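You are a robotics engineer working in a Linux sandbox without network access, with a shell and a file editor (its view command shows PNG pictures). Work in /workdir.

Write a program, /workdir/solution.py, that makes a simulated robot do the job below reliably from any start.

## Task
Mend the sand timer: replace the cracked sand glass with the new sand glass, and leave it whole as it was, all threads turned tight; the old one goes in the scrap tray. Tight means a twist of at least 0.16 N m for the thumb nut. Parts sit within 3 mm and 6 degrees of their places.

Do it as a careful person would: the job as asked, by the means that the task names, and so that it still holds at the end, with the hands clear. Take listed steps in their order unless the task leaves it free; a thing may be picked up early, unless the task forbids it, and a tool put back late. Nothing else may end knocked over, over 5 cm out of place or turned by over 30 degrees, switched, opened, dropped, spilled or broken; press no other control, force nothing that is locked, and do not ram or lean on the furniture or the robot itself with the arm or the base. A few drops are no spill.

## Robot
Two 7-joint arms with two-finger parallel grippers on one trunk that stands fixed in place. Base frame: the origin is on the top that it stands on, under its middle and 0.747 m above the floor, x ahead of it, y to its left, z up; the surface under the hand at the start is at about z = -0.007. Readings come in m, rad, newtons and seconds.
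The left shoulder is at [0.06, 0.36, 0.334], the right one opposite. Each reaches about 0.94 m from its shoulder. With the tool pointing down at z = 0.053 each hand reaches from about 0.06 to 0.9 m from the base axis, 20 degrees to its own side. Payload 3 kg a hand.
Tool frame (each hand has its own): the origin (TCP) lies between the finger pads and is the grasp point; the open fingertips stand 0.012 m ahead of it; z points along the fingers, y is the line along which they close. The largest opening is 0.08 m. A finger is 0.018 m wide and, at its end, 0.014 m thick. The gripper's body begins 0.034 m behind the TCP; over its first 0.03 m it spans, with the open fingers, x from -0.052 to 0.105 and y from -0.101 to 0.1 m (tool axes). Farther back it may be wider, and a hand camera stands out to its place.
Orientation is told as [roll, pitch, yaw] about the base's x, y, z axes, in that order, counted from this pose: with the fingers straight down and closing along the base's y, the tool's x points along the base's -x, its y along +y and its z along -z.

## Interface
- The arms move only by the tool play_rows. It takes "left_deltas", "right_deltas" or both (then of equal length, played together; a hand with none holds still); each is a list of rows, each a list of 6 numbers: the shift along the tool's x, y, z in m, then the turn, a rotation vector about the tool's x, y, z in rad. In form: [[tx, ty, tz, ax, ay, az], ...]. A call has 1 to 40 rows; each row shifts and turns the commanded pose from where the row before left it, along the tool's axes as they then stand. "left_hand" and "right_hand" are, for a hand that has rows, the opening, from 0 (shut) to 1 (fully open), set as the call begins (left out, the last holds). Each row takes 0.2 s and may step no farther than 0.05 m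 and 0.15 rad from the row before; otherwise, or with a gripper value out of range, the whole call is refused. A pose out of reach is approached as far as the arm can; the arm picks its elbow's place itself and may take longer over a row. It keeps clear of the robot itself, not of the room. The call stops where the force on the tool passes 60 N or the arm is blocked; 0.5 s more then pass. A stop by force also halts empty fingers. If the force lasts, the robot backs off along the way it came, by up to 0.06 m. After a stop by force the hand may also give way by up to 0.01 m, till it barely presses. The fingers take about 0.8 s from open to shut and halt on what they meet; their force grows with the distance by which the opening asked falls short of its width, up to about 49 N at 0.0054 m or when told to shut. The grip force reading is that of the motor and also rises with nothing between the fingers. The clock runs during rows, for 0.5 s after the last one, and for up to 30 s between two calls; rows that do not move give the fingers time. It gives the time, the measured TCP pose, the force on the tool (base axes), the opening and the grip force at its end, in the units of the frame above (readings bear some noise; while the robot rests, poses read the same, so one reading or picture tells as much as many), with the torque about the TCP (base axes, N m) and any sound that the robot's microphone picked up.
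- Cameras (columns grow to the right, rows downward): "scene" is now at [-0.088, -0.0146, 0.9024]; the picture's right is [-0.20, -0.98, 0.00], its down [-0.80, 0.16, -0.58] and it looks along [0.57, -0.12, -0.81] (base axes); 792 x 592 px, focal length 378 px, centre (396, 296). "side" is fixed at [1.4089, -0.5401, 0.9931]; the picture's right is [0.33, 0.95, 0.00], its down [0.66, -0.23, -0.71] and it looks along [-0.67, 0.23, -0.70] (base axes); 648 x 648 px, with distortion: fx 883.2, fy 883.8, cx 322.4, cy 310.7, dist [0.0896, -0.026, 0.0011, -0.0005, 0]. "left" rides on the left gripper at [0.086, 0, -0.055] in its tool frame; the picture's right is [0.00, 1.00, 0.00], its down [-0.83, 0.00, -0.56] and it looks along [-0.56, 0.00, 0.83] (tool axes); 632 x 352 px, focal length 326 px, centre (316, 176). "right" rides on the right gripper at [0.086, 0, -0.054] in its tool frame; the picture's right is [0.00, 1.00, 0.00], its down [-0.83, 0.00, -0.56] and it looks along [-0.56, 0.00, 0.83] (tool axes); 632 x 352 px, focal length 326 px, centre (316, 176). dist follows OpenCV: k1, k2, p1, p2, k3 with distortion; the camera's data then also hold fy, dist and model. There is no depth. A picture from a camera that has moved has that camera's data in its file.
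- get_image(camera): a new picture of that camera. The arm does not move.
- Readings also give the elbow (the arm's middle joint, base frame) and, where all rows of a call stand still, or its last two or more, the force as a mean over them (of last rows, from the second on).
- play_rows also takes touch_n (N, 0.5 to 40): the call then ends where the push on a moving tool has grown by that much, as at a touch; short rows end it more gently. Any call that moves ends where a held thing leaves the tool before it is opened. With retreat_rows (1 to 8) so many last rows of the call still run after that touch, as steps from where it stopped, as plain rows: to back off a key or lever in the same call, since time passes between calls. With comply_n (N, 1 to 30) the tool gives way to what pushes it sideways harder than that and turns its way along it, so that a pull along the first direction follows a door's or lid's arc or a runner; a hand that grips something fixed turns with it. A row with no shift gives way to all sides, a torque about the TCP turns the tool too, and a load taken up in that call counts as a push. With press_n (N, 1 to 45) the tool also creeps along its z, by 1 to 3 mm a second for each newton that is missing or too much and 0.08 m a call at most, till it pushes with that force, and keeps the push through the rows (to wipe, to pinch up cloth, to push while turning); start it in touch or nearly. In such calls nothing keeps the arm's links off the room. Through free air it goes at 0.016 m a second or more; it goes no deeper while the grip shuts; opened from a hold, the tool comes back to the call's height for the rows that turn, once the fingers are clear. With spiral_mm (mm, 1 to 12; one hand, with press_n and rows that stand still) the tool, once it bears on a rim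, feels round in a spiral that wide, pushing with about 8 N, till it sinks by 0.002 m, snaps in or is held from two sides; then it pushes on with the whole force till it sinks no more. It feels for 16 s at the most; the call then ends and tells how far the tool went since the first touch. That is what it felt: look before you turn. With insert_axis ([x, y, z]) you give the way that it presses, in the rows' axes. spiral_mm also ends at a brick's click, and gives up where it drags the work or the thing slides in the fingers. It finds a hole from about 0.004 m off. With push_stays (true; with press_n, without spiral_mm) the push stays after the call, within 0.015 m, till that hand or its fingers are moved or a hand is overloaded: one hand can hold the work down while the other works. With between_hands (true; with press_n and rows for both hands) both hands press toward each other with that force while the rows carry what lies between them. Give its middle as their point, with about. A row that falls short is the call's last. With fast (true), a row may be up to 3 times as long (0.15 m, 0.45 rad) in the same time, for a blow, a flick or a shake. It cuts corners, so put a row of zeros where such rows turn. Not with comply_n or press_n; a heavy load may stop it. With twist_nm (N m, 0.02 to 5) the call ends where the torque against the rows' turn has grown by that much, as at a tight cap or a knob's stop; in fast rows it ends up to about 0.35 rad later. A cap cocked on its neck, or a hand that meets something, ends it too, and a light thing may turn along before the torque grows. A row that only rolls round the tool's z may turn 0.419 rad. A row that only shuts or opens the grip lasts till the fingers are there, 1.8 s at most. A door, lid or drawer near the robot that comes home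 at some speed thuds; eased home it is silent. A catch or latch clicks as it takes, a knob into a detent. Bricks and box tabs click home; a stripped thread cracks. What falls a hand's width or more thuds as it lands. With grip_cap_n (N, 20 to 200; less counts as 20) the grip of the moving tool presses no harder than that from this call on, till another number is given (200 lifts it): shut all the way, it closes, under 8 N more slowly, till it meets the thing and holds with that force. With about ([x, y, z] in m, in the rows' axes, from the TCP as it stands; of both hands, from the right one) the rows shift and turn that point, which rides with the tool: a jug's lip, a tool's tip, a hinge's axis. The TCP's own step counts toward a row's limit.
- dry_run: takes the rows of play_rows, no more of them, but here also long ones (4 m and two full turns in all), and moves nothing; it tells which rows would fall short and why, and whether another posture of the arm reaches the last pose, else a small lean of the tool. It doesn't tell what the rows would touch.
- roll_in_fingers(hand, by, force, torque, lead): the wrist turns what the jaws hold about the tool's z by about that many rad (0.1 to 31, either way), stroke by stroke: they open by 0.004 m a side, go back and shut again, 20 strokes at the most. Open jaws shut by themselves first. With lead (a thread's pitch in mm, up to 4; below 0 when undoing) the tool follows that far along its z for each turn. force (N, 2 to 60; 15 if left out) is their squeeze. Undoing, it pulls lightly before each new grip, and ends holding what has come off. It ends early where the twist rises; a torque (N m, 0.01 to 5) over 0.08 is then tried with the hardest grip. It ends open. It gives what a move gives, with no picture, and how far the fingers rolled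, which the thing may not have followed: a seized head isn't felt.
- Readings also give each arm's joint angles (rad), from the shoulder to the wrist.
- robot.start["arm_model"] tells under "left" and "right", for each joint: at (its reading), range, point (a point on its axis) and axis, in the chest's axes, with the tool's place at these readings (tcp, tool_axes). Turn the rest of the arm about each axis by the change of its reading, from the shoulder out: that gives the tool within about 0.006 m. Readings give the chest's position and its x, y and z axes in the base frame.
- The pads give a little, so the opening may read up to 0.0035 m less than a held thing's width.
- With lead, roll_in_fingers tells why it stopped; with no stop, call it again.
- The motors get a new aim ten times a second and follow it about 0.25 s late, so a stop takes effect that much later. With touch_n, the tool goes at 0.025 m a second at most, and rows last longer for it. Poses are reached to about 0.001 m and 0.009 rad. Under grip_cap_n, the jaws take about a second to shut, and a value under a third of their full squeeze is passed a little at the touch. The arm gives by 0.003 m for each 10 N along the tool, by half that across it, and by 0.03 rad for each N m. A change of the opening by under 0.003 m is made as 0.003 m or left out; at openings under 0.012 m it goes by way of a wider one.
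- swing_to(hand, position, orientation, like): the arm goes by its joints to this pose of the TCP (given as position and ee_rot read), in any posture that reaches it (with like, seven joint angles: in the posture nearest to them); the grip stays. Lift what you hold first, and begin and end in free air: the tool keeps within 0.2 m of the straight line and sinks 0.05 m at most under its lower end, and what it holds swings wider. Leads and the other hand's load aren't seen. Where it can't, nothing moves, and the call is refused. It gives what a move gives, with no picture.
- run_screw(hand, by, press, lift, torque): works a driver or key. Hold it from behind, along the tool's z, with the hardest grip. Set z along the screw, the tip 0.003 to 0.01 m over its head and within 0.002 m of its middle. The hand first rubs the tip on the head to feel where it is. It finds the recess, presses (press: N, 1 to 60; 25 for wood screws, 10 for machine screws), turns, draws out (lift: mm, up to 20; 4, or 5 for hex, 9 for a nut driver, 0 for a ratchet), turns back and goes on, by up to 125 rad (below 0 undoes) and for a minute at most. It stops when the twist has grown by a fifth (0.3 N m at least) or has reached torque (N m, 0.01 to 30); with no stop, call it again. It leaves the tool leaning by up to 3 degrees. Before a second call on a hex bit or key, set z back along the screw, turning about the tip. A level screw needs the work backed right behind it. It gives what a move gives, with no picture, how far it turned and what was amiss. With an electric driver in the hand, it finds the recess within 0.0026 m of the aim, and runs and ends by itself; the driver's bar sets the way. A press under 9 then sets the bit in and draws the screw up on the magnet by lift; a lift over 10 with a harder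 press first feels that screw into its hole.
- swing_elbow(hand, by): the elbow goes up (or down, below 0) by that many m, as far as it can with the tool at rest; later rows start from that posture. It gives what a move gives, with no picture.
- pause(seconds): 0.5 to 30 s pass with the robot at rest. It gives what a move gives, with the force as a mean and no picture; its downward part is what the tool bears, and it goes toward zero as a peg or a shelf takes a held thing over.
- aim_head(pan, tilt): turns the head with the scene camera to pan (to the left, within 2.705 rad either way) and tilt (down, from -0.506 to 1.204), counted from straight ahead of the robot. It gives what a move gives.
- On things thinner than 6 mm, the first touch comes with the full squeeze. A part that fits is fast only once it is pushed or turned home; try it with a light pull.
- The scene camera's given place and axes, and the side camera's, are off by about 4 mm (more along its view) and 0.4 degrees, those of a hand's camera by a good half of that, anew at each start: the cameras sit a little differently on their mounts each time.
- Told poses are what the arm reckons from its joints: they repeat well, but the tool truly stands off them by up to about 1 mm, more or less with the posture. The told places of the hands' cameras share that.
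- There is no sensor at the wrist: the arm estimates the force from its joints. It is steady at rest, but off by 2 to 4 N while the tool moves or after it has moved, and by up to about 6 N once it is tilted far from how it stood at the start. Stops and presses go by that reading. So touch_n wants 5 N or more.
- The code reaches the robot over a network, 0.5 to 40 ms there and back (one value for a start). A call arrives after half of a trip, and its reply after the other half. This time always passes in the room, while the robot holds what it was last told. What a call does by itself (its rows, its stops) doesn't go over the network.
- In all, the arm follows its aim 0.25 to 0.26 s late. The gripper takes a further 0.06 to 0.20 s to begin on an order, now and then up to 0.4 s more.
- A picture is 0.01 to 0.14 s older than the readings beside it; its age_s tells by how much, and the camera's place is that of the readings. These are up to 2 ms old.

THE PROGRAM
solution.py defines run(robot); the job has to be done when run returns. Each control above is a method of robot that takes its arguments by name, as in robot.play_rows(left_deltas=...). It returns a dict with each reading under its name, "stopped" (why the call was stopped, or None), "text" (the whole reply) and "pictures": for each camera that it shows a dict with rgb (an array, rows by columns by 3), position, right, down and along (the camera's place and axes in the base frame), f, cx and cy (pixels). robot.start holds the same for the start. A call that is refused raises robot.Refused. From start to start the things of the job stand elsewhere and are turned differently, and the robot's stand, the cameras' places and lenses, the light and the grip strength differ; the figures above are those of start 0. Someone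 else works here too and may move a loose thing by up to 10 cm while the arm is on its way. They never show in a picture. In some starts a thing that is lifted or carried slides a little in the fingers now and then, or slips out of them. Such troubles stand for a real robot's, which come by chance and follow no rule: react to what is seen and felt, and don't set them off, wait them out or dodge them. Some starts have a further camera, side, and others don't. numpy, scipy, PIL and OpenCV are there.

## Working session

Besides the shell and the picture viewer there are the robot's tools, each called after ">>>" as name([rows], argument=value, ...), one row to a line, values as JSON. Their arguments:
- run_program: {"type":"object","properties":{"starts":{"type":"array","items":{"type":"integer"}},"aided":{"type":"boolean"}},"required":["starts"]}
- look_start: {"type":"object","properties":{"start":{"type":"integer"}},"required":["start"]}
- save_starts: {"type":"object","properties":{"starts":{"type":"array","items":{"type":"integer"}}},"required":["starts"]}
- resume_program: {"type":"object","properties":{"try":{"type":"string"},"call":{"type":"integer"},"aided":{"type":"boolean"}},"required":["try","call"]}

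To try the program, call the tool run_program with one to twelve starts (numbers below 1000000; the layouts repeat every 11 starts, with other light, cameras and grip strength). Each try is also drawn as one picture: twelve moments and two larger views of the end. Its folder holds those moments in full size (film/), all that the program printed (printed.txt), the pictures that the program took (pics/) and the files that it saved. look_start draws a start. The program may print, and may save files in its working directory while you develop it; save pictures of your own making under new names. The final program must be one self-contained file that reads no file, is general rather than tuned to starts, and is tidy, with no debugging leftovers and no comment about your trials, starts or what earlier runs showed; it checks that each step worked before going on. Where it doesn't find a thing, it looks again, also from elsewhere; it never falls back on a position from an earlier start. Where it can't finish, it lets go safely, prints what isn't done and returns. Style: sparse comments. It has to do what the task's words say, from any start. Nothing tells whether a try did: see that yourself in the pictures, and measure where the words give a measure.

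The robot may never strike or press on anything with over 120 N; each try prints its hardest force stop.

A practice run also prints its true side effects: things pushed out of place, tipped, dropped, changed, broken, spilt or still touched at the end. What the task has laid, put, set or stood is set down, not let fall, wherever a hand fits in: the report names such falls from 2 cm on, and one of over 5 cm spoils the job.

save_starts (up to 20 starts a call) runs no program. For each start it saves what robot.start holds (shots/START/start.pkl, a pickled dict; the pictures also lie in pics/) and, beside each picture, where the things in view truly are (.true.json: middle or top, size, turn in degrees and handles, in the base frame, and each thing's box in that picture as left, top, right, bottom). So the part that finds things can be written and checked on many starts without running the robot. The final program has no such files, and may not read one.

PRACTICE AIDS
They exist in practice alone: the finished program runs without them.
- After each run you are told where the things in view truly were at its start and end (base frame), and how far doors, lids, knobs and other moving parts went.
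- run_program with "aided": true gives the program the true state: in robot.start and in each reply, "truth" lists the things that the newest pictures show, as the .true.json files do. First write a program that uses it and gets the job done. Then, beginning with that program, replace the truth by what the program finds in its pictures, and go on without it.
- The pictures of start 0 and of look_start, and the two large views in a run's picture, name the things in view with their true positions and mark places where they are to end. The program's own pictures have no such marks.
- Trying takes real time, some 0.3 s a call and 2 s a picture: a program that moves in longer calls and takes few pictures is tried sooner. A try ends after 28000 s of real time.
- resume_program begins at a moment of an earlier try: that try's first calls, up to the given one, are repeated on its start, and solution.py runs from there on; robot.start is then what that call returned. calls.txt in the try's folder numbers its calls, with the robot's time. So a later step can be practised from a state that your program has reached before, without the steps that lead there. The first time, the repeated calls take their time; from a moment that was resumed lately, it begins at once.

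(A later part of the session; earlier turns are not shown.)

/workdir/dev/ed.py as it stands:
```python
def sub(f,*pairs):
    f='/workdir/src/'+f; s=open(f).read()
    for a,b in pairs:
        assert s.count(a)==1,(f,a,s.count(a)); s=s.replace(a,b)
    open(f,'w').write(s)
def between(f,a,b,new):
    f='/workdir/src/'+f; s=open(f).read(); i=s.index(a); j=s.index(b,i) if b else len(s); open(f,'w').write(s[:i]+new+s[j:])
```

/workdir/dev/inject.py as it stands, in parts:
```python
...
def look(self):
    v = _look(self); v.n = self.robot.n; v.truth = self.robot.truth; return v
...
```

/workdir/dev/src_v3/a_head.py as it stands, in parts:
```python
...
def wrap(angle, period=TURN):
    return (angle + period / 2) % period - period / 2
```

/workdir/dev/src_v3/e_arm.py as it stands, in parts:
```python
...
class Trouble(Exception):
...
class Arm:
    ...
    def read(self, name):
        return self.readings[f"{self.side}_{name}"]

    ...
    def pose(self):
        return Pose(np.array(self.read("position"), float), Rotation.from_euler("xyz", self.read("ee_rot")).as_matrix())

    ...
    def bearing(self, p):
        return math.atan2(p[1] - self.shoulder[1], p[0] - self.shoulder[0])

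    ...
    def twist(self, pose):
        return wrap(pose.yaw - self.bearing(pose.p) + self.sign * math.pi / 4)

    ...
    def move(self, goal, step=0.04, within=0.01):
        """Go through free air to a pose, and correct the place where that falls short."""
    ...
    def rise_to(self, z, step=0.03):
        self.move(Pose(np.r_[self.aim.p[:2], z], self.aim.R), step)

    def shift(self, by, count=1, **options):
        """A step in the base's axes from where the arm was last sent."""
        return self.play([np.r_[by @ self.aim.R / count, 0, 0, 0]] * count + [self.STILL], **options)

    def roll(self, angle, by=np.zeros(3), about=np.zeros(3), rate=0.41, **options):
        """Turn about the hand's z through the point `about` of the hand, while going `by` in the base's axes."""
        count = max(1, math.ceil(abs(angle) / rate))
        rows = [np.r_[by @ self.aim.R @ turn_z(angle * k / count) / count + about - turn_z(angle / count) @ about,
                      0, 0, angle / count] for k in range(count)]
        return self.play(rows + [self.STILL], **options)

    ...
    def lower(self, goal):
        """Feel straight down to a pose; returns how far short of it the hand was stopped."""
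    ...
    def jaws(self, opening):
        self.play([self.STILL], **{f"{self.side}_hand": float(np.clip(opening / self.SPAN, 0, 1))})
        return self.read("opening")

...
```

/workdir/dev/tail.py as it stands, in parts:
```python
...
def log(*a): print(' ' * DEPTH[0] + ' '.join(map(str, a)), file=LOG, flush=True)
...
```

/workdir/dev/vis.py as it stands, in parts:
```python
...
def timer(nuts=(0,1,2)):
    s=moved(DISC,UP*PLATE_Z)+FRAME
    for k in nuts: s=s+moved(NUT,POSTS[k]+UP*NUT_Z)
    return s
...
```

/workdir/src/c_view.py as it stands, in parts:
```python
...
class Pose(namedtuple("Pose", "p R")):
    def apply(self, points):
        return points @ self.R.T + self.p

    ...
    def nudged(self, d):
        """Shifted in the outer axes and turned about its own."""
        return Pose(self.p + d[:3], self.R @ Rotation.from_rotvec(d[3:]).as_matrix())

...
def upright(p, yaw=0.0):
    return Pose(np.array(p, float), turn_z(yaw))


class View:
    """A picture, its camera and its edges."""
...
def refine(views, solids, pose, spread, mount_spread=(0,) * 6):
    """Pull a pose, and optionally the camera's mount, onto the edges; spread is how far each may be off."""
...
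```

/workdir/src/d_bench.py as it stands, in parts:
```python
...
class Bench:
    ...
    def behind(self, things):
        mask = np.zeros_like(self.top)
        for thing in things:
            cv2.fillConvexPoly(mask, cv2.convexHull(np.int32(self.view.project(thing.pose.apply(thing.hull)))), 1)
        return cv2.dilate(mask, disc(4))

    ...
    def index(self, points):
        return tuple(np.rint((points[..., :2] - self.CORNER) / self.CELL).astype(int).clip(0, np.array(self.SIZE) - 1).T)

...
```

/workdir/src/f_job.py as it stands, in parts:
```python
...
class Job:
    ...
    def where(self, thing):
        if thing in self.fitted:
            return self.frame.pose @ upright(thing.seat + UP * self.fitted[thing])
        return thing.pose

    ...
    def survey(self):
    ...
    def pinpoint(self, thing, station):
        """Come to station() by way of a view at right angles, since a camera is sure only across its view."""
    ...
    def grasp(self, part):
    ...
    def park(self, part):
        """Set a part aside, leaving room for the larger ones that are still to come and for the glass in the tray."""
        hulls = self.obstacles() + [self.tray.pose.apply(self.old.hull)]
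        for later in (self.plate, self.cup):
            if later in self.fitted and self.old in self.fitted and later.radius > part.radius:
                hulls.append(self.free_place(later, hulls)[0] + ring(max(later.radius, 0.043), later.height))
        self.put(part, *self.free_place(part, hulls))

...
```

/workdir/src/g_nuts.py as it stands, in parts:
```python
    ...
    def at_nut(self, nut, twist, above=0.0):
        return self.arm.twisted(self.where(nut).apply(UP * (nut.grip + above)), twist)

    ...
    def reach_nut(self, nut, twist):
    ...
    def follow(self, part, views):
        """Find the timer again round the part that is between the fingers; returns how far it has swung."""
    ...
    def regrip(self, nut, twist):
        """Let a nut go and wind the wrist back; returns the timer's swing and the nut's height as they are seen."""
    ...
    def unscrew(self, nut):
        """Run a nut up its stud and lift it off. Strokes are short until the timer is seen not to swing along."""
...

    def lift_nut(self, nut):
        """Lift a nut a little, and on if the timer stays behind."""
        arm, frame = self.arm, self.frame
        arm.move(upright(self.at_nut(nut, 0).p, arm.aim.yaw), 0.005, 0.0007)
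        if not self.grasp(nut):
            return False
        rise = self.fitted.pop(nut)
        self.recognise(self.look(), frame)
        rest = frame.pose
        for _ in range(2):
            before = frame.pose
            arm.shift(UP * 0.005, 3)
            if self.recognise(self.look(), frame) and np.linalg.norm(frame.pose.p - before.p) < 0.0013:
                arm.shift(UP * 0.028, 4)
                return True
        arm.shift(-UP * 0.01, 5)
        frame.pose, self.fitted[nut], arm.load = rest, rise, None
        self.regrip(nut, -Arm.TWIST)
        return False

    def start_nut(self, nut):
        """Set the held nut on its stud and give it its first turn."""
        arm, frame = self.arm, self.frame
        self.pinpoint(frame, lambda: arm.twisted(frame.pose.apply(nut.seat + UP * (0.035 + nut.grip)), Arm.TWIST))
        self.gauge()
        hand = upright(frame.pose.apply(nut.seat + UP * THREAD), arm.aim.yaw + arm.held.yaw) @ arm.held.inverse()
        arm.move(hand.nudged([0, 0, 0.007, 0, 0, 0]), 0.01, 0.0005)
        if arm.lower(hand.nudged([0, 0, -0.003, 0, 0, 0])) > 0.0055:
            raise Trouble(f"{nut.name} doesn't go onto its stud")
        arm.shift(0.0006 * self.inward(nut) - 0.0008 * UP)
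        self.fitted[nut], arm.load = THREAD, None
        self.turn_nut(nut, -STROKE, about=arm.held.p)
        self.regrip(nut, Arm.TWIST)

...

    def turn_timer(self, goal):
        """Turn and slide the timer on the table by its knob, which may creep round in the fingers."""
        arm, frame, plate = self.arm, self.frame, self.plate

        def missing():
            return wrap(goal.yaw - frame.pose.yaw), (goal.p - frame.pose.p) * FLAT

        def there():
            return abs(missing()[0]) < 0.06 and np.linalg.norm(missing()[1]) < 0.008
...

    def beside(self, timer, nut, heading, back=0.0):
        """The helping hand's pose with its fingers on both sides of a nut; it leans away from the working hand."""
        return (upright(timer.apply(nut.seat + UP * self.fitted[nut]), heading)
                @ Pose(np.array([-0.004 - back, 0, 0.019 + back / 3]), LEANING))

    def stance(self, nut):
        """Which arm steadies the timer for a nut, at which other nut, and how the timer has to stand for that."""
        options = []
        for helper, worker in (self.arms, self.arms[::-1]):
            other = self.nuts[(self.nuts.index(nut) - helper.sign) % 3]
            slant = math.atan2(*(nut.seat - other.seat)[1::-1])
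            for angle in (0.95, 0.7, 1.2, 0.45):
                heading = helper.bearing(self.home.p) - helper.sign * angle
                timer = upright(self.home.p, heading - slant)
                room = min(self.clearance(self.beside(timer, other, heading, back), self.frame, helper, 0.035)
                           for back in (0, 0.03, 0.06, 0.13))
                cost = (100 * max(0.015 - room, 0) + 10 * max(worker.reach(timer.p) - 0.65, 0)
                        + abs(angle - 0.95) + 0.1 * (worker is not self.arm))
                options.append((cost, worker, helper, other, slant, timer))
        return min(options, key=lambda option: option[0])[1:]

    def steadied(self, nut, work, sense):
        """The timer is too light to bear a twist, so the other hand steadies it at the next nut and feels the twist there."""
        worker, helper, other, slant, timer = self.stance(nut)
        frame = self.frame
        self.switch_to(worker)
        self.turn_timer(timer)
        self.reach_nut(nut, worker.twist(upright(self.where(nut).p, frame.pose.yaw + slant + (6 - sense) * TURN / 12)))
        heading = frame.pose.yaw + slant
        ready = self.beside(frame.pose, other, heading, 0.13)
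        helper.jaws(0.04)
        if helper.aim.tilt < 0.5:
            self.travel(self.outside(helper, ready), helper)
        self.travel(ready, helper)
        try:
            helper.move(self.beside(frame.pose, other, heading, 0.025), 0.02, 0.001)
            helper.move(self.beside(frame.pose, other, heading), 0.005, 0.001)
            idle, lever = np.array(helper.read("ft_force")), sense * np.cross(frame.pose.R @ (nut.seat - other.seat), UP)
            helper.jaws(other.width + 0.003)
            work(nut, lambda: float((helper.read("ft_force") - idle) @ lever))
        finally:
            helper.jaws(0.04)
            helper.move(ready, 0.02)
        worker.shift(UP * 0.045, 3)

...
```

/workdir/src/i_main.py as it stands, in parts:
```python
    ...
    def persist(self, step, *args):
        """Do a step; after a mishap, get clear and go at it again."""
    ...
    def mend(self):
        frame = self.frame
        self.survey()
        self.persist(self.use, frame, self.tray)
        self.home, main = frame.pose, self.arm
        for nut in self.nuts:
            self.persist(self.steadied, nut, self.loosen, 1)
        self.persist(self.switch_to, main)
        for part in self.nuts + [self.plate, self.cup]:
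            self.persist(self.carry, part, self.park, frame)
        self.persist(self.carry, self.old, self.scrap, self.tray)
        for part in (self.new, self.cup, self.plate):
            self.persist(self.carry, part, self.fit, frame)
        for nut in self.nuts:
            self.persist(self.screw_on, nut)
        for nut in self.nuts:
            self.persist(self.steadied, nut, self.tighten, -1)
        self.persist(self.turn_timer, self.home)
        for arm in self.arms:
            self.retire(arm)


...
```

>>> resume_program(try="026_start15", call=152, aided=true)

```text
start 15: the program ran to its end; ended at 259 s after 2 calls; force stops 0; side effects: timer top is still touched; picture: runs/031_start15/film.png
truly, at the start (base frame, m): timer frame middle [0.36, 0.054, 0.083], turned 123.0 degrees; new sand glass middle [0.42, 0.228, 0.064], turned 56.0 degrees; top plate middle [0.36, 0.054, 0.161], turned 123.0 degrees; thumb nut middle [0.322, 0.03, 0.168], turned 123.0 degrees; thumb nut middle [0.4, 0.034, 0.168], turned 123.0 degrees; thumb nut middle [0.357, 0.099, 0.168], turned 123.0 degrees; cracked sand glass middle [0.36, 0.054, 0.086], turned 123.0 degrees; scrap tray top [0.413, -0.284, 0.002], turned 112.0 degrees; spares board middle [0.439, 0.283, 0.005], turned 97.0 degrees; scrap tray middle [0.413, -0.284, 0.013], turned 112.0 degrees
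truly, at the end (base frame, m): timer frame middle [0.395, 0.055, 0.088], turned -68.0 degrees; new sand glass middle [0.42, 0.228, 0.064], turned 56.0 degrees; cork cup middle [0.379, 0.05, 0.145], turned -66.0 degrees; top plate middle [0.379, 0.05, 0.164], turned -68.0 degrees; thumb nut middle [0.419, 0.065, 0.181], turned 67.0 degrees; thumb nut middle [0.343, 0.077, 0.166], turned -77.0 degrees; thumb nut middle [0.372, 0.004, 0.167], turned 83.0 degrees; cracked sand glass middle [0.392, 0.054, 0.09], turned -61.0 degrees; scrap tray top [0.413, -0.284, 0.002], turned 112.0 degrees; timer leaflet middle [0.164, 0.021, 0.131], turned 95.0 degrees; scrap tray middle [0.413, -0.284, 0.013], turned 112.0 degrees; spares board middle [0.439, 0.283, 0.005], turned 97.0 degrees
go 259.2  [([0.395, 0.055, 0.088], -68.0, 12)] -2.861
```

```bash
cd /workdir; cat > solution.py <<'E'
def run(robot):
    def rep(tag,o,quiet=False):
        g = robot.get_image(camera='right')
        T=[(t['centre'], t['yaw'], t['tilt']) for t in g['truth'] if t['name'] in('timer frame',)]
        bad = o['stopped'] or T[0][2]>2
        if bad or not quiet: print(tag, o['time_s'], str(o['stopped'])[56:86], T, o['left_ee_rot'][2])
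        if bad: raise StopIteration
    def P(row,n=1,**k): return robot.play_rows(left_deltas=[row]*n,**k)
    def sweep(tag):
        rep(tag+' from',P([0,0,0,0,0,0.13],2))
        for k in range(10): rep(tag,P([0,0,0,0,0,0.0002],40),k<9)
        rep('back',P([0,0,0,0,0,-0.17],2),True)
    try:
        rep('back',P([0,0,0,0,0,-0.15],2))
        rep('go',P([0.002,0.002,0,0,0,0],4))
        sweep('moved')
        rep('go',P([-0.002,-0.002,0,0,0,0],4))
        rep('turn',P([0,0,0,0,0,-2.094/14],14))
        sweep('turned')
        rep('turn',P([0,0,0,0,0,2.094/14],14))
        sweep('same')
    except StopIteration: pass
E
```

```text
(no output)
```

>>> resume_program(try="026_start15", call=152, aided=true)

```text
start 15: the program ran to its end; ended at 532 s after 82 calls; force stops 0; side effects: timer top is still touched; picture: runs/032_start15/film.png
truly, at the start (base frame, m): timer frame middle [0.36, 0.054, 0.083], turned 123.0 degrees; new sand glass middle [0.42, 0.228, 0.064], turned 56.0 degrees; top plate middle [0.36, 0.054, 0.161], turned 123.0 degrees; thumb nut middle [0.322, 0.03, 0.168], turned 123.0 degrees; thumb nut middle [0.4, 0.034, 0.168], turned 123.0 degrees; thumb nut middle [0.357, 0.099, 0.168], turned 123.0 degrees; cracked sand glass middle [0.36, 0.054, 0.086], turned 123.0 degrees; scrap tray top [0.413, -0.284, 0.002], turned 112.0 degrees; spares board middle [0.439, 0.283, 0.005], turned 97.0 degrees; scrap tray middle [0.413, -0.284, 0.013], turned 112.0 degrees
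truly, at the end (base frame, m): timer frame middle [0.367, 0.058, 0.083], turned -51.0 degrees; new sand glass middle [0.42, 0.228, 0.064], turned 56.0 degrees; cork cup middle [0.367, 0.059, 0.143], turned -61.0 degrees; top plate middle [0.366, 0.059, 0.161], turned -51.0 degrees; thumb nut middle [0.402, 0.087, 0.169], turned 89.0 degrees; thumb nut middle [0.325, 0.074, 0.168], turned -60.0 degrees; thumb nut middle [0.375, 0.014, 0.169], turned 99.0 degrees; cracked sand glass middle [0.368, 0.058, 0.086], turned -53.0 degrees; scrap tray top [0.413, -0.284, 0.002], turned 112.0 degrees; timer leaflet middle [0.164, 0.021, 0.131], turned 95.0 degrees; scrap tray middle [0.413, -0.284, 0.013], turned 112.0 degrees; spares board middle [0.439, 0.283, 0.005], turned 97.0 degrees
back 258.7  [([0.36, 0.055, 0.083], -55.0, 0)] -2.56
go 260.1  [([0.379, 0.056, 0.083], -55.0, 0)] -2.557
moved from 261.1  [([0.379, 0.054, 0.083], -70.0, 0)] -2.814
moved 346.9  [([0.379, 0.054, 0.083], -73.0, 0)] -2.882
go 349.3  [([0.368, 0.058, 0.083], -54.0, 0)] -2.55
turn 352.7  [([0.354, 0.06, 0.083], 66.0, 0)] -0.461
turned from 353.7  [([0.355, 0.06, 0.083], 52.0, 0)] -0.709
turned 439.6  [([0.355, 0.061, 0.083], 48.0, 0)] -0.779
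turn 443.9  [([0.368, 0.058, 0.083], -52.0, 0)] -2.533
same from 444.9  [([0.368, 0.057, 0.083], -67.0, 0)] -2.789
same 530.8  [([0.368, 0.056, 0.083], -70.0, 0)] -2.861
```

```bash
cd /workdir; cat > solution.py <<'E'
def run(robot):
    def rep(tag,o,quiet=False):
        g = robot.get_image(camera='left')
        T=[(t['centre'], t['yaw'], t['tilt']) for t in g['truth'] if t['name'] in('timer frame',)]
        N=[(t['yaw']-T[0][1])%360 for t in g['truth'] if t['name']=='thumb nut']
        bad = o['stopped'] or T[0][2]>2 or any(125<n<200 for n in N)
        if bad or not quiet: print(tag, o['time_s'], str(o['stopped'])[56:86], T, N, o['left_position'])
        if bad: raise StopIteration
    def P(row,n=1,**k): return robot.play_rows(left_deltas=[row]*n,**k)
    Z=[0]*6
    try:
        rep('back',P([0,0,0,0,0,-0.15],2),True)
        rep('away',P([-0.002,-0.002,0,0,0,0],8))
        rep('ret',P([0.002,0.002,0,0,0,0],7))
        P(Z,left_hand=0.4); P([0,0,-0.002,0,0,0]); robot.pause(seconds=20)
        P(Z,left_hand=0); P([0,0,0.002,0,0,0])
        for k in range(20): rep('go',P([0.00005,0.00005,0,0,0,0],14),k<19)
    except StopIteration: pass
E
```

```text
(no output)
```

>>> resume_program(try="026_start15", call=152, aided=true)

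```text
start 15: the program ran to its end; ended at 291 s after 13 calls; force stops 0; side effects: timer top is still touched; picture: runs/033_start15/film.png
truly, at the start (base frame, m): timer frame middle [0.36, 0.054, 0.083], turned 123.0 degrees; new sand glass middle [0.42, 0.228, 0.064], turned 56.0 degrees; top plate middle [0.36, 0.054, 0.161], turned 123.0 degrees; thumb nut middle [0.322, 0.03, 0.168], turned 123.0 degrees; thumb nut middle [0.4, 0.034, 0.168], turned 123.0 degrees; thumb nut middle [0.357, 0.099, 0.168], turned 123.0 degrees; cracked sand glass middle [0.36, 0.054, 0.086], turned 123.0 degrees; scrap tray top [0.413, -0.284, 0.002], turned 112.0 degrees; spares board middle [0.439, 0.283, 0.005], turned 97.0 degrees; scrap tray middle [0.413, -0.284, 0.013], turned 112.0 degrees
truly, at the end (base frame, m): timer frame middle [0.364, 0.057, 0.083], turned -54.0 degrees; new sand glass middle [0.42, 0.228, 0.064], turned 56.0 degrees; cork cup middle [0.363, 0.057, 0.143], turned -35.0 degrees; top plate middle [0.362, 0.058, 0.161], turned -54.0 degrees; thumb nut middle [0.4, 0.084, 0.169], turned 90.0 degrees; thumb nut middle [0.323, 0.076, 0.168], turned -66.0 degrees; thumb nut middle [0.368, 0.013, 0.169], turned 103.0 degrees; cracked sand glass middle [0.363, 0.058, 0.086], turned -52.0 degrees; scrap tray top [0.413, -0.284, 0.002], turned 112.0 degrees; timer leaflet middle [0.164, 0.021, 0.131], turned 95.0 degrees; scrap tray middle [0.413, -0.284, 0.013], turned 112.0 degrees; spares board middle [0.439, 0.283, 0.005], turned 97.0 degrees
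away 260.9  [([0.339, 0.059, 0.083], -54.0, 0)] [119.0, 0.0, 119.0] [0.3383, 0.0586, 0.1741]
ret 262.9  [([0.356, 0.056, 0.083], -54.0, 0)] [119.0, 0.0, 119.0] [0.3564, 0.0553, 0.1741]
go 291.0  [([0.364, 0.057, 0.083], -54.0, 0)] [144.0, 348.0, 157.0] [0.3587, 0.0548, 0.1748]
```

```bash
cd /workdir; cat > solution.py <<'E'
import math, numpy as np
def run(robot):
    S={}
    def T():
        g = robot.get_image(camera='left')
        f=[t for t in g['truth'] if t['name']=='timer frame'][0]
        return f,[round((t['yaw']-f['yaw']+50)%360) for t in g['truth'] if t['name']=='thumb nut'],[t['centre'][:2] for t in g['truth'] if t['name']=='thumb nut']
    def P(row,n=1,**k): S['o']=robot.play_rows(left_deltas=[list(row)]*n,**k); return S['o']
    def W(dx,dy,n):
        a=S['o']['left_ee_rot'][2]; c,s=math.cos(a),math.sin(a)
        return P([-(c*dx+s*dy)/n,(-s*dx+c*dy)/n,0,0,0,0],n)
    def probe(tag,dx,dy,n):
        f0,N0,p0=T()
        for k in range(n):
            o=W(dx,dy,10); f,N,p=T()
            if o['stopped'] or f['tilt']>2 or len(N)!=len(N0) or max(abs(a-b) for a,b in zip(N,N0))>4:
                print(tag,'EVENT',k,f0['centre'],f0['yaw'],p0,'->',f['centre'],f['tilt'],N0,N); return True
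            f0,N0,p0=f,N,p
        print(tag,'none',f['centre'],f['yaw'],p)
    P([0,0,0,0,0,-0.15],2); W(-0.015,0,6)
    P([0,0,0,0,0,0.15],6)
    if probe('a',0.001,0,45): return
    W(-0.045,0,20); P([0,0,0,0,0,-0.15],10)
    probe('b',0.001,0,55)
E
```

```text
(no output)
```

>>> resume_program(try="026_start15", call=152, aided=true)

```text
start 15: the program ran to its end; ended at 273 s after 12 calls; force stops 0; side effects: timer top is still touched; picture: runs/034_start15/film.png
truly, at the start (base frame, m): timer frame middle [0.36, 0.054, 0.083], turned 123.0 degrees; new sand glass middle [0.42, 0.228, 0.064], turned 56.0 degrees; top plate middle [0.36, 0.054, 0.161], turned 123.0 degrees; thumb nut middle [0.322, 0.03, 0.168], turned 123.0 degrees; thumb nut middle [0.4, 0.034, 0.168], turned 123.0 degrees; thumb nut middle [0.357, 0.099, 0.168], turned 123.0 degrees; cracked sand glass middle [0.36, 0.054, 0.086], turned 123.0 degrees; scrap tray top [0.413, -0.284, 0.002], turned 112.0 degrees; spares board middle [0.439, 0.283, 0.005], turned 97.0 degrees; scrap tray middle [0.413, -0.284, 0.013], turned 112.0 degrees
truly, at the end (base frame, m): timer frame middle [0.398, 0.042, 0.088], turned -100.0 degrees; new sand glass middle [0.42, 0.228, 0.064], turned 56.0 degrees; cork cup middle [0.364, 0.05, 0.136], turned -99.0 degrees; top plate middle [0.357, 0.052, 0.154], turned -100.0 degrees; thumb nut middle [0.391, 0.046, 0.184], turned 45.0 degrees; thumb nut middle [0.342, 0.093, 0.147], turned -107.0 degrees; thumb nut middle [0.328, 0.016, 0.15], turned 20.0 degrees; cracked sand glass middle [0.394, 0.043, 0.089], turned -100.0 degrees; scrap tray top [0.413, -0.284, 0.002], turned 112.0 degrees; timer leaflet middle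 [0.164, 0.021, 0.131], turned 95.0 degrees; scrap tray middle [0.413, -0.284, 0.013], turned 112.0 degrees; spares board middle [0.439, 0.283, 0.005], turned 97.0 degrees
a EVENT 3 [0.348, 0.054, 0.083] -106.0 [[0.391, 0.042], [0.336, 0.097], [0.316, 0.022]] -> [0.398, 0.042, 0.088] 32 [170, 51, 170] [195, 43, 170]
```

```bash
cd /workdir; python - <<'E'
s=open('solution.py').read()
i=s.index("    P([0,0,0,0,0,-0.15],2); W(-0.015,0,6)")
s=s[:i]+'''    P([0,0,0,0,0,-0.15],2); P([0,0,-0.003,0,0,0],3); W(0,-0.03,10); P([0,0,0.003,0,0,0],3)
    if probe('a',0.001,0,40): return
    if probe('b',-0.001,0,75): return
    if probe('c',0.001,0,25): return
'''
open('solution.py','w').write(s)
E
```

```text
(no output)
```

>>> resume_program(try="026_start15", call=152, aided=true)

```text
start 15: the program ran to its end; ended at 626 s after 287 calls; force stops 0; side effects: timer top is still touched; picture: runs/035_start15/film.png
truly, at the start (base frame, m): timer frame middle [0.36, 0.054, 0.083], turned 123.0 degrees; new sand glass middle [0.42, 0.228, 0.064], turned 56.0 degrees; top plate middle [0.36, 0.054, 0.161], turned 123.0 degrees; thumb nut middle [0.322, 0.03, 0.168], turned 123.0 degrees; thumb nut middle [0.4, 0.034, 0.168], turned 123.0 degrees; thumb nut middle [0.357, 0.099, 0.168], turned 123.0 degrees; cracked sand glass middle [0.36, 0.054, 0.086], turned 123.0 degrees; scrap tray top [0.413, -0.284, 0.002], turned 112.0 degrees; spares board middle [0.439, 0.283, 0.005], turned 97.0 degrees; scrap tray middle [0.413, -0.284, 0.013], turned 112.0 degrees
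truly, at the end (base frame, m): timer frame middle [0.346, 0.028, 0.083], turned -53.0 degrees; new sand glass middle [0.42, 0.228, 0.064], turned 56.0 degrees; cork cup middle [0.347, 0.027, 0.143], turned -53.0 degrees; top plate middle [0.346, 0.028, 0.161], turned -53.0 degrees; thumb nut middle [0.382, 0.055, 0.169], turned 66.0 degrees; thumb nut middle [0.304, 0.046, 0.168], turned -53.0 degrees; thumb nut middle [0.351, -0.017, 0.169], turned 66.0 degrees; cracked sand glass middle [0.347, 0.027, 0.086], turned -53.0 degrees; scrap tray top [0.413, -0.284, 0.002], turned 112.0 degrees; timer leaflet middle [0.164, 0.021, 0.131], turned 95.0 degrees; scrap tray middle [0.413, -0.284, 0.013], turned 112.0 degrees; spares board middle [0.439, 0.283, 0.005], turned 97.0 degrees
a none [0.415, 0.015, 0.083] -54.0 [[0.451, 0.041], [0.374, 0.033], [0.419, -0.03]]
b none [0.311, 0.035, 0.083] -54.0 [[0.348, 0.062], [0.27, 0.053], [0.317, -0.009]]
c none [0.346, 0.028, 0.083] -53.0 [[0.382, 0.055], [0.304, 0.046], [0.351, -0.017]]
```

```bash
cd /workdir; python - <<'E'
s=open('solution.py').read()
i=s.index("    P([0,0,0,0,0,-0.15],2); P([0,0,-0.003")
s=s[:i]+'''    P([0,0,0,0,0,-0.15],2); W(0,0.006,5); W(0.03,0.002,10)
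    if probe('a',0,-0.0005,22): return
    if probe('b',0,0.0005,22): return
    W(-0.06,0,20)
    if probe('c',0,-0.0005,22): return
    if probe('d',0,0.0005,22): return
    W(0.03,0,20)
    if probe('e',0,-0.0005,22): return
    if probe('f',0,0.0005,22): return
'''
open('solution.py','w').write(s)
E
grep -n -A22 "> turn_timer" runs/026_start2/log.txt | grep -c . ; grep -n "follow top\|turn_timer" runs/026_start2/log.txt runs/026_start15/log.txt | cut -c1-90
```

```text
71
runs/026_start2/log.txt:74: > turn_timer [363.4,70.8,-4.6]y139.3
runs/026_start2/log.txt:101:  = follow top plate (view53) -> -0.0719 s0.72 rise 0.00 nut [
runs/026_start2/log.txt:105:  = follow top plate (view55) -> -0.02758 s0.66 rise 0.00 nut 
runs/026_start2/log.txt:170: > turn_timer [363.4,70.8,-4.6]y19.3
runs/026_start2/log.txt:194:  = follow top plate (view98) -> 0.06048 s0.73 rise 0.00 nut [
runs/026_start2/log.txt:198:  = follow top plate (view100) -> 0.05208 s0.74 rise 0.00 nut 
runs/026_start2/log.txt:202:  = follow top plate (view102) -> 0.06414 s0.76 rise 0.00 nut 
runs/026_start2/log.txt:206:  = follow top plate (view104) -> 0.04732 s0.68 rise 0.00 nut 
runs/026_start2/log.txt:265: > turn_timer [363.4,70.8,-4.6]y-100.7
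runs/026_start2/log.txt:290:  = follow top plate (view144) -> 0.07322 s0.74 rise 0.00 nut 
runs/026_start2/log.txt:294:  = follow top plate (view146) -> 0.06411 s0.71 rise 0.00 nut 
runs/026_start2/log.txt:298:  = follow top plate (view148) -> 0.04881 s0.69 rise 0.00 nut 
runs/026_start2/log.txt:302:  = follow top plate (view150) -> 0.03585 s0.65 rise 0.00 nut 
runs/026_start15/log.txt:74: > turn_timer [359.9,54.7,-2.2]y138.6
runs/026_start15/log.txt:101:  = follow top plate (view53) -> -0.01461 s0.65 rise 0.00 nut
runs/026_start15/log.txt:105:  = follow top plate (view55) -> -0.0006782 s0.67 rise 0.00 n
runs/026_start15/log.txt:169: > turn_timer [359.9,54.7,-2.2]y18.6
runs/026_start15/log.txt:196:  = follow top plate (view98) -> 0.0104 s0.65 rise 0.00 nut [
runs/026_start15/log.txt:200:  = follow top plate (view100) -> 0.008892 s0.67 rise 0.00 nu
runs/026_start15/log.txt:204:  = follow top plate (view102) -> 0.009257 s0.66 rise 0.00 nu
runs/026_start15/log.txt:208:  = follow top plate (view104) -> 0.0003442 s0.64 rise 0.00 n
runs/026_start15/log.txt:266: > turn_timer [359.9,54.7,-2.2]y-101.4
runs/026_start15/log.txt:297:  = follow top plate (view146) -> 0.01013 s0.66 rise 0.00 nut
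runs/026_start15/log.txt:301:  = follow top plate (view148) -> 0.01585 s0.66 rise 0.00 nut
runs/026_start15/log.txt:305:  = follow top plate (view150) -> 0.01182 s0.68 rise 0.00 nut
runs/026_start15/log.txt:309:  = follow top plate (view152) -> 0.003195 s0.62 rise 0.00 nu
```

>>> resume_program(try="026_start15", call=152, aided=true)

```text
start 15: the program ran to its end; ended at 613 s after 275 calls; force stops 1, the hardest at 60 N; side effects: timer top is still touched; picture: runs/036_start15/film.png
truly, at the start (base frame, m): timer frame middle [0.36, 0.054, 0.083], turned 123.0 degrees; new sand glass middle [0.42, 0.228, 0.064], turned 56.0 degrees; top plate middle [0.36, 0.054, 0.161], turned 123.0 degrees; thumb nut middle [0.322, 0.03, 0.168], turned 123.0 degrees; thumb nut middle [0.4, 0.034, 0.168], turned 123.0 degrees; thumb nut middle [0.357, 0.099, 0.168], turned 123.0 degrees; cracked sand glass middle [0.36, 0.054, 0.086], turned 123.0 degrees; scrap tray top [0.413, -0.284, 0.002], turned 112.0 degrees; spares board middle [0.439, 0.283, 0.005], turned 97.0 degrees; scrap tray middle [0.413, -0.284, 0.013], turned 112.0 degrees
truly, at the end (base frame, m): timer frame middle [0.373, 0.068, 0.083], turned -53.0 degrees; new sand glass middle [0.42, 0.228, 0.064], turned 56.0 degrees; cork cup middle [0.375, 0.066, 0.143], turned -54.0 degrees; top plate middle [0.374, 0.068, 0.161], turned -53.0 degrees; thumb nut middle [0.409, 0.095, 0.169], turned 67.0 degrees; thumb nut middle [0.332, 0.086, 0.168], turned -65.0 degrees; thumb nut middle [0.379, 0.023, 0.169], turned 105.0 degrees; cracked sand glass middle [0.374, 0.067, 0.086], turned -51.0 degrees; scrap tray top [0.413, -0.284, 0.002], turned 112.0 degrees;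 timer leaflet middle [0.164, 0.021, 0.131], turned 95.0 degrees; scrap tray middle [0.413, -0.284, 0.013], turned 112.0 degrees; spares board middle [0.439, 0.283, 0.005], turned 97.0 degrees
a none [0.39, 0.063, 0.083] -55.0 [[0.426, 0.089], [0.349, 0.082], [0.394, 0.018]]
b none [0.39, 0.063, 0.083] -54.0 [[0.427, 0.089], [0.349, 0.082], [0.394, 0.018]]
c none [0.343, 0.067, 0.083] -53.0 [[0.379, 0.094], [0.302, 0.084], [0.349, 0.022]]
d none [0.343, 0.067, 0.083] -53.0 [[0.379, 0.094], [0.302, 0.084], [0.349, 0.022]]
e none [0.373, 0.068, 0.083] -53.0 [[0.409, 0.095], [0.332, 0.086], [0.379, 0.023]]
f none [0.373, 0.068, 0.083] -53.0 [[0.409, 0.095], [0.332, 0.086], [0.379, 0.023]]
```

```bash
cd /workdir; python - <<'E'
s=open('solution.py').read()
i=s.index("    P([0,0,0,0,0,-0.15],2); W(0,0.006,5)")
s=s[:i]+'''    P([0]*6); rng=np.random.default_rng(1); at=np.zeros(2); f0,N0,p0=T(); way=0
    for k in range(50):
        to=rng.uniform(-0.012,0.012,2); d=to-at; at=to; way+=np.hypot(*d)
        o=W(*d,int(np.hypot(*d)/0.0015)+1); f,N,p=T()
        if o['stopped'] or f['tilt']>3 or len(N)==len(N0) and max(abs(a-b) for a,b in zip(N,N0))>4:
            print('EVENT',k,way,f0['centre'],d,'->',f['centre'],f['tilt'],N0,N); return
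        f0,N0=f,N
    print('none',way)
'''
open('solution.py','w').write(s); open('dev/x_wander.py','w').write(s)
E
```

```text
(no output)
```

>>> resume_program(try="026_start2", call=150, aided=true)

```text
start 2: the program ran to its end; ended at 284 s after 28 calls; force stops 0; side effects: timer top is still touched; picture: runs/037_start2/film.png
truly, at the start (base frame, m): timer frame middle [0.363, 0.07, 0.081], turned 110.0 degrees; new sand glass middle [0.436, 0.281, 0.062], turned -157.0 degrees; top plate middle [0.363, 0.07, 0.159], turned 110.0 degrees; thumb nut middle [0.321, 0.055, 0.166], turned 110.0 degrees; thumb nut middle [0.398, 0.041, 0.166], turned 110.0 degrees; thumb nut middle [0.371, 0.114, 0.166], turned 110.0 degrees; cracked sand glass middle [0.363, 0.07, 0.084], turned 110.0 degrees; scrap tray top [0.39, -0.261, 0.0], turned 54.0 degrees; scrap tray middle [0.39, -0.261, 0.011], turned 54.0 degrees; spares board middle [0.472, 0.321, 0.003], turned 75.0 degrees
truly, at the end (base frame, m): timer frame middle [0.366, 0.072, 0.085], turned -71.0 degrees; new sand glass middle [0.436, 0.281, 0.062], turned -157.0 degrees; cork cup middle [0.371, 0.073, 0.144], turned -67.0 degrees; top plate middle [0.372, 0.074, 0.163], turned -72.0 degrees; thumb nut middle [0.415, 0.089, 0.166], turned 49.0 degrees; thumb nut middle [0.339, 0.104, 0.172], turned -71.0 degrees; thumb nut middle [0.364, 0.03, 0.172], turned 48.0 degrees; cracked sand glass middle [0.366, 0.072, 0.088], turned -67.0 degrees; scrap tray top [0.39, -0.261, 0.0], turned 54.0 degrees; timer leaflet middle [0.16, 0.023, 0.128], turned 86.0 degrees; scrap tray middle [0.39, -0.261, 0.011], turned 54.0 degrees; spares board middle [0.472, 0.321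, 0.003], turned 75.0 degrees
EVENT 12 0.1417524768942087 [0.36, 0.074, 0.083] [ 0.01143519 -0.00614273] -> [0.366, 0.072, 0.085] 5 [170, 50, 169] [170, 50, 169]
```

>>> resume_program(try="026_start15", call=55, aided=true)

```text
start 15: the program ran to its end; ended at 231 s after 102 calls; force stops 0; side effects: timer top is still touched; picture: runs/038_start15/film.png
truly, at the start (base frame, m): timer frame middle [0.36, 0.054, 0.083], turned 123.0 degrees; new sand glass middle [0.42, 0.228, 0.064], turned 56.0 degrees; top plate middle [0.36, 0.054, 0.161], turned 123.0 degrees; thumb nut middle [0.322, 0.03, 0.168], turned 123.0 degrees; thumb nut middle [0.4, 0.034, 0.168], turned 123.0 degrees; thumb nut middle [0.357, 0.099, 0.168], turned 123.0 degrees; cracked sand glass middle [0.36, 0.054, 0.086], turned 123.0 degrees; scrap tray top [0.413, -0.284, 0.002], turned 112.0 degrees; spares board middle [0.439, 0.283, 0.005], turned 97.0 degrees; scrap tray middle [0.413, -0.284, 0.013], turned 112.0 degrees
truly, at the end (base frame, m): timer frame middle [0.356, 0.064, 0.083], turned 168.0 degrees; new sand glass middle [0.42, 0.228, 0.064], turned 56.0 degrees; top plate middle [0.356, 0.064, 0.161], turned 168.0 degrees; thumb nut middle [0.347, 0.02, 0.168], turned 168.0 degrees; thumb nut middle [0.399, 0.078, 0.168], turned 168.0 degrees; thumb nut middle [0.323, 0.094, 0.168], turned 168.0 degrees; cracked sand glass middle [0.357, 0.064, 0.086], turned 168.0 degrees; scrap tray top [0.413, -0.284, 0.002], turned 112.0 degrees; timer leaflet middle [0.164, 0.021, 0.131], turned 95.0 degrees; spares board middle [0.439, 0.283, 0.005], turned 97.0 degrees; scrap tray middle [0.413, -0.284, 0.013], turned 112.0 degrees
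none 0.6192621769746907
```

```bash
cd /workdir; grep -h "gauge\|left the tool\|Mishap" runs/024_start15/log.txt runs/024_start15/printed.txt | cut -c1-140; python - <<'E'
s=open('dev/x_wander.py').read()
i=s.index("    P([0]*6); rng")
s=s[:i]+'''    P([0,0,0,0,0,-0.15],2); P([0,0,-0.003,0,0,0],5); rng=np.random.default_rng(1); at=np.zeros(2)
    for phase in ('12mm','40mm','down'):
      f0,N0,p0=T(); way=0; r0=np.array(f0['centre'])-S['o']['left_position']; print(phase,r0.round(3),f0['tilt'],N0,S['o']['left_ft_force'])
      for k in range(25):
        to=rng.uniform(-0.012,0.012,2); d=to-at; at=to; way+=np.hypot(*d)
        o=W(*d,int(np.hypot(*d)/0.0015)+1); f,N,p=T(); r=np.array(f['centre'])-o['left_position']
        if o['stopped'] or np.abs(r-r0).max()>0.003 or len(N)==len(N0) and max(abs(a-b) for a,b in zip(N,N0))>4:
            print('EVENT',k,o['time_s'],f0['centre'],'->',r.round(3),f['tilt'],N,o['stopped'])
            if o['stopped'] or f['tilt']>10: return
        f0,N0,r0=f,N,r
      if phase=='12mm': P([0,0,-0.004,0,0,0],7)
      if phase=='40mm': P([0,0,0.002,0,0,0],23,touch_n=12)
'''
open('solution.py','w').write(s)
E
```

```text
 = gauge -> None held [-0.8,-0.0,-16.6]y129.9t0.2 TRUE [-1.2,-0.4,-16.6]t0
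 = gauge -> None held [-0.4,0.0,-16.5]y134.7t0.5 TRUE [0.2,0.1,-17.5]t0
 = gauge -> None held [0.2,0.0,-15.8]y145.4t0.3 TRUE [0.4,0.2,-16.1]t0
 = gauge -> None held [-0.3,-0.0,-24.5]y-0.2t0.2 TRUE [-0.1,0.2,-25.4]t0
 = gauge -> None held [2.0,-0.2,-12.7]y-0.5 TRUE [0.9,0.5,-12.5]t0
 = gauge -> None held [0.5,0.0,-116.3]y0.3t0.3 TRUE [0.2,0.8,-117.8]t0
 = gauge -> None held [-1.4,-0.4,-116.6]y150.0t0.5 TRUE [-0.2,-0.2,-118.1]t1
 = gauge -> None held [0.6,-0.3,-13.8]y44.4t0.2 TRUE [-0.7,0.4,-14.1]t0
 = gauge -> None held [-0.5,-0.1,-22.6]y0.0t0.2 TRUE [-1.2,0.4,-23.1]t0
  = gauge -> None held [-0.6,-0.2,-16.0]y109.9t0.3 TRUE [0.4,0.5,-16.5]t0
  = gauge -> None held [-0.1,-0.1,-15.8]y136.0t0.4 TRUE [-0.5,0.2,-16.6]t0
  = gauge -> None held [-0.5,-0.1,-15.8]y132.8t0.6 TRUE [0.5,-0.1,-16.3]t0
Mishap: thumb nut 2 doesn't come loose
Mishap: thumb nut 2 doesn't come loose
Mishap: thumb nut 3 doesn't come loose
Mishap: thumb nut 3 doesn't come loose
Mishap: thumb nut 3 doesn't come loose
Mishap: thumb nut 3 doesn't come loose
Mishap: thumb nut 3 doesn't come loose
```

>>> resume_program(try="026_start15", call=152, aided=true)

```text
start 15: the program ran to its end; ended at 436 s after 157 calls; force stops 0; side effects: timer top is still touched; picture: runs/039_start15/film.png
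truly, at the start (base frame, m): timer frame middle [0.36, 0.054, 0.083], turned 123.0 degrees; new sand glass middle [0.42, 0.228, 0.064], turned 56.0 degrees; top plate middle [0.36, 0.054, 0.161], turned 123.0 degrees; thumb nut middle [0.322, 0.03, 0.168], turned 123.0 degrees; thumb nut middle [0.4, 0.034, 0.168], turned 123.0 degrees; thumb nut middle [0.357, 0.099, 0.168], turned 123.0 degrees; cracked sand glass middle [0.36, 0.054, 0.086], turned 123.0 degrees; scrap tray top [0.413, -0.284, 0.002], turned 112.0 degrees; spares board middle [0.439, 0.283, 0.005], turned 97.0 degrees; scrap tray middle [0.413, -0.284, 0.013], turned 112.0 degrees
truly, at the end (base frame, m): timer frame middle [0.36, 0.044, 0.083], turned -54.0 degrees; new sand glass middle [0.42, 0.228, 0.064], turned 56.0 degrees; cork cup middle [0.361, 0.043, 0.143], turned -54.0 degrees; top plate middle [0.36, 0.044, 0.162], turned -54.0 degrees; thumb nut middle [0.397, 0.07, 0.169], turned 65.0 degrees; thumb nut middle [0.319, 0.062, 0.169], turned -54.0 degrees; thumb nut middle [0.365, -0.001, 0.169], turned 65.0 degrees; cracked sand glass middle [0.361, 0.043, 0.086], turned -54.0 degrees; scrap tray top [0.413, -0.284, 0.002], turned 112.0 degrees; timer leaflet middle [0.164, 0.021, 0.131], turned 95.0 degrees; scrap tray middle [0.413, -0.284, 0.013], turned 112.0 degrees; spares board middle [0.439, 0.283, 0.005], turned 97.0 degrees
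12mm [ 0.     0.001 -0.091] 0 [169, 50, 169] [-0.6, -1.5, -11.6]
40mm [-0.     0.001 -0.091] 0 [169, 50, 169] [-0.4, -0.8, -11.2]
down [ 0.001  0.001 -0.091] 0 [169, 50, 169] [-1.5, -1.1, -7.3]
```

```bash
cd /workdir; cp -r src dev/src_v4; cat > /tmp/e.py <<'E'
exec(open('/workdir/dev/ed.py').read())
between('g_nuts.py','    def turn_timer','    def beside','''    def turn_timer(self, yaw):
        """Lift the timer a little by its knob and set it down turned, and nearer to where it first stood."""
        arm, frame, plate = self.arm, self.frame, self.plate

        def missing():
            return wrap(yaw - frame.pose.yaw)

        def station():
            poses = [self.where(plate) @ upright(UP * (plate.grip + 0.048), k * TURN / 6) for k in range(6)]
            poses = [pose for pose in poses if abs(arm.twist(pose)) < Arm.TWIST]
            return min(poses, key=lambda pose: abs(arm.twist(pose) + missing() / 2))

        for _ in range(4):
            if abs(missing()) < 0.06:
                return
            arm.jaws(plate.width + 0.006)
            self.pinpoint(frame, station)
            hand = upright(self.where(plate).apply(UP * (plate.grip + 0.001)), arm.aim.yaw)
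            arm.move(hand.nudged([0, 0, 0.02, 0, 0, 0]), 0.015, 0.0007)
            if arm.lower(hand) > 0.002 or abs(arm.jaws(0.0) - plate.width) > 0.004:
                raise Trouble("the timer's knob can't be gripped")
            angle, by = missing(), (self.home.p - frame.pose.p) * FLAT
            by *= np.linalg.norm(by) < 0.04
            arm.shift(UP * 0.01, 4)
            arm.roll(angle, by, rate=0.12)
            arm.lower(hand)
            frame.pose = upright(frame.pose.p + by, yaw)
            arm.jaws(plate.width + 0.006)
            self.follow(plate, [self.look()])
            arm.shift(UP * 0.045, 3)
        raise Trouble("the timer can't be turned")

''')
between('g_nuts.py','    def lift_nut','    def start_nut','''    def lift_nut(self, nut):
        """Lift a nut a little, and on if the timer is felt and seen to stay behind."""
        arm, plate = self.arm, self.where(self.plate)
        arm.move(upright(self.at_nut(nut, 0).p, arm.aim.yaw), 0.005, 0.0007)
        if not self.grasp(nut):
            return False
        rise, idle, height = self.fitted.pop(nut), arm.read("ft_force")[2], arm.aim.p[2]

        def plate_seen():
            view = self.look()
            return max(view.score(DISC, pose) for pose in (plate, refine([view], DISC, plate, [0.001, 0.001, 0, 0, 0, 0])[0]))

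        before = plate_seen()
        for _ in range(2):
            arm.shift(UP * 0.006, 3)
            if idle - arm.read("ft_force")[2] > 6:
                break
        else:
            if plate_seen() > 0.6 * before:
                arm.shift(UP * 0.022, 4)
                return True
        arm.rise_to(height, 0.003)
        self.fitted[nut], arm.load = rise, None
        self.regrip(nut, -Arm.TWIST)
        return False

''')
sub('g_nuts.py',("heading = helper.bearing(self.home.p) - helper.sign * angle\n                timer = upright(self.home.p, heading - slant)",
 "heading = helper.bearing(self.frame.pose.p) - helper.sign * angle\n                timer = upright(self.frame.pose.p, heading - slant)"),
 ("self.turn_timer(timer)","self.turn_timer(timer.yaw)"))
sub('i_main.py',("self.turn_timer, self.home)","self.turn_timer, self.home.yaw)"))
E
python /tmp/e.py; grep -h DRY runs/025_start0/log.txt | cut -c1-1200
cat > dev/m_knob.py <<'E'
_score = View.score
def score(self, solids, pose, part=None):
    r = _score(self, solids, pose, part)
    if solids is DISC: log('DISC %.2f' % r)
    return r
View.score = score
def main(job):
    frame = job.frame
    job.survey(); job.persist(job.use, frame, job.tray)
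    job.home, first = frame.pose, job.arm
    for nut in job.nuts: job.persist(job.steadied, nut, job.loosen, 1)
    job.persist(job.switch_to, first); job.use(frame)
    arm = job.arm
    def T():
        arm.look(); t = [t for t in job.robot.truth if t['name'] == 'timer frame']
        return t[0] if t else dict(tilt=99, centre=0, yaw=0)
    for nut, h in zip(job.nuts, (0.034, 0.012, 0.002)):
        job.reach_nut(nut, -Arm.TWIST); print('on:', job.lift_nut(nut), T()['tilt'], end='; '); arm.shift(UP * 0.045, 3)
        job.unscrew(nut)
        arm.shift(-UP * (0.034 - h), 10)
        arm.load = None; arm.jaws(0.03); arm.shift(UP * 0.03, 2); job.fitted[nut] = THREAD
        job.reach_nut(nut, -Arm.TWIST); r = job.lift_nut(nut); print('retake', r, end='; ')
        if not r:
            arm.shift(UP * 0.045, 3)
            n = job.robot.n; job.unscrew(nut); print('unscrew', job.robot.n - n, end='; ')
        job.park(nut)
E
./mk.sh dev/tail.py dev/inject.py dev/m_knob.py
```

```text
DRY {'stopped': None, 'text': 'every row is in reach', 'every row is in reach': '', 'truth': [{'name': 'timer frame', 'centre': [0.5, -0.275, 0.078], 'size': [0.116, 0.116, 0.17], 'yaw': 10.0, 'tilt': 0, 'foot_top_z': [-0.007, 0.164]}, {'name': 'new sand glass', 'centre': [0.351, 0.007, 0.059], 'size': [0.047, 0.047, 0.116], 'yaw': 42.0, 'tilt': 0, 'foot_top_z': [0.001, 0.117]}, {'name': 'top plate', 'centre': [0.5, -0.275, 0.157], 'size': [0.115, 0.115, 0.026], 'yaw': 10.0, 'tilt': 0, 'foot_top_z': [0.144, 0.17]}, {'name': 'thumb nut', 'centre': [0.492, -0.231, 0.164], 'size': [0.024, 0.023, 0.02], 'yaw': 130.0, 'tilt': 0, 'foot_top_z': [0.154, 0.174]}, {'name': 'thumb nut', 'centre': [0.466, -0.304, 0.164], 'size': [0.024, 0.023, 0.02], 'yaw': 130.0, 'tilt': 0, 'foot_top_z': [0.154, 0.174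]}, {'name': 'thumb nut', 'centre': [0.542, -0.29, 0.164], 'size': [0.024, 0.023, 0.02], 'yaw': 129.0, 'tilt': 0, 'foot_top_z': [0.154, 0.174]}, {'name': 'cracked sand glass', 'centre': [0.5, -0.274, 0.081], 'size': [0.047, 0.047, 0.116], 'yaw': 10.0, 'tilt': 0, 'foot_top_z': [0.023, 0.139]}, {'name': 'scrap tray', 'top': [0.726, -0.397, -0.003], 'size': [0.104, 0.164], 'yaw': 141.0}, {'name': 't
DRY {'stopped': None, 'text': 'right hand would fall short: row 2 (row 2: the arm would meet the other arm; short by 0.606 m and 0.0 rad; no clear posture reaches the last pose from here)', 'right hand would fall short': 'row 2 (row 2: the arm would meet the other arm; short by 0.606 m and 0.0 rad; no clear posture reaches the last pose from here)', 'truth': [{'name': 'timer frame', 'centre': [0.5, -0.275, 0.078], 'size': [0.116, 0.116, 0.17], 'yaw': 10.0, 'tilt': 0, 'foot_top_z': [-0.007, 0.164]}, {'name': 'new sand glass', 'centre': [0.351, 0.007, 0.059], 'size': [0.047, 0.047, 0.116], 'yaw': 42.0, 'tilt': 0, 'foot_top_z': [0.001, 0.117]}, {'name': 'top plate', 'centre': [0.5, -0.275, 0.157], 'size': [0.115, 0.115, 0.026], 'yaw': 10.0, 'tilt': 0, 'foot_top_z': [0.144, 0.17]}, {'name': 'thumb nut', 'centre': [0.492, -0.231, 0.164], 'size': [0.024, 0.023, 0.02], 'yaw': 130.0, 'tilt': 0, 'foot_top_z': [0.154, 0.174]}, {'name': 'thumb nut', 'centre': [0.466, -0.304, 0.164], 'size': [0.024, 0.023, 0.02], 'yaw': 130.0, 'tilt': 0, 'foot_top_z': [0.154, 0.174]}, {'name': 'thumb nut', 'centre': [0.542, -0.29, 0.164], 'size': [0.024, 0.023, 0.02], 'yaw': 129.0, 'tilt': 0, 'foot_top_z': [0.
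1555 solution.py
```

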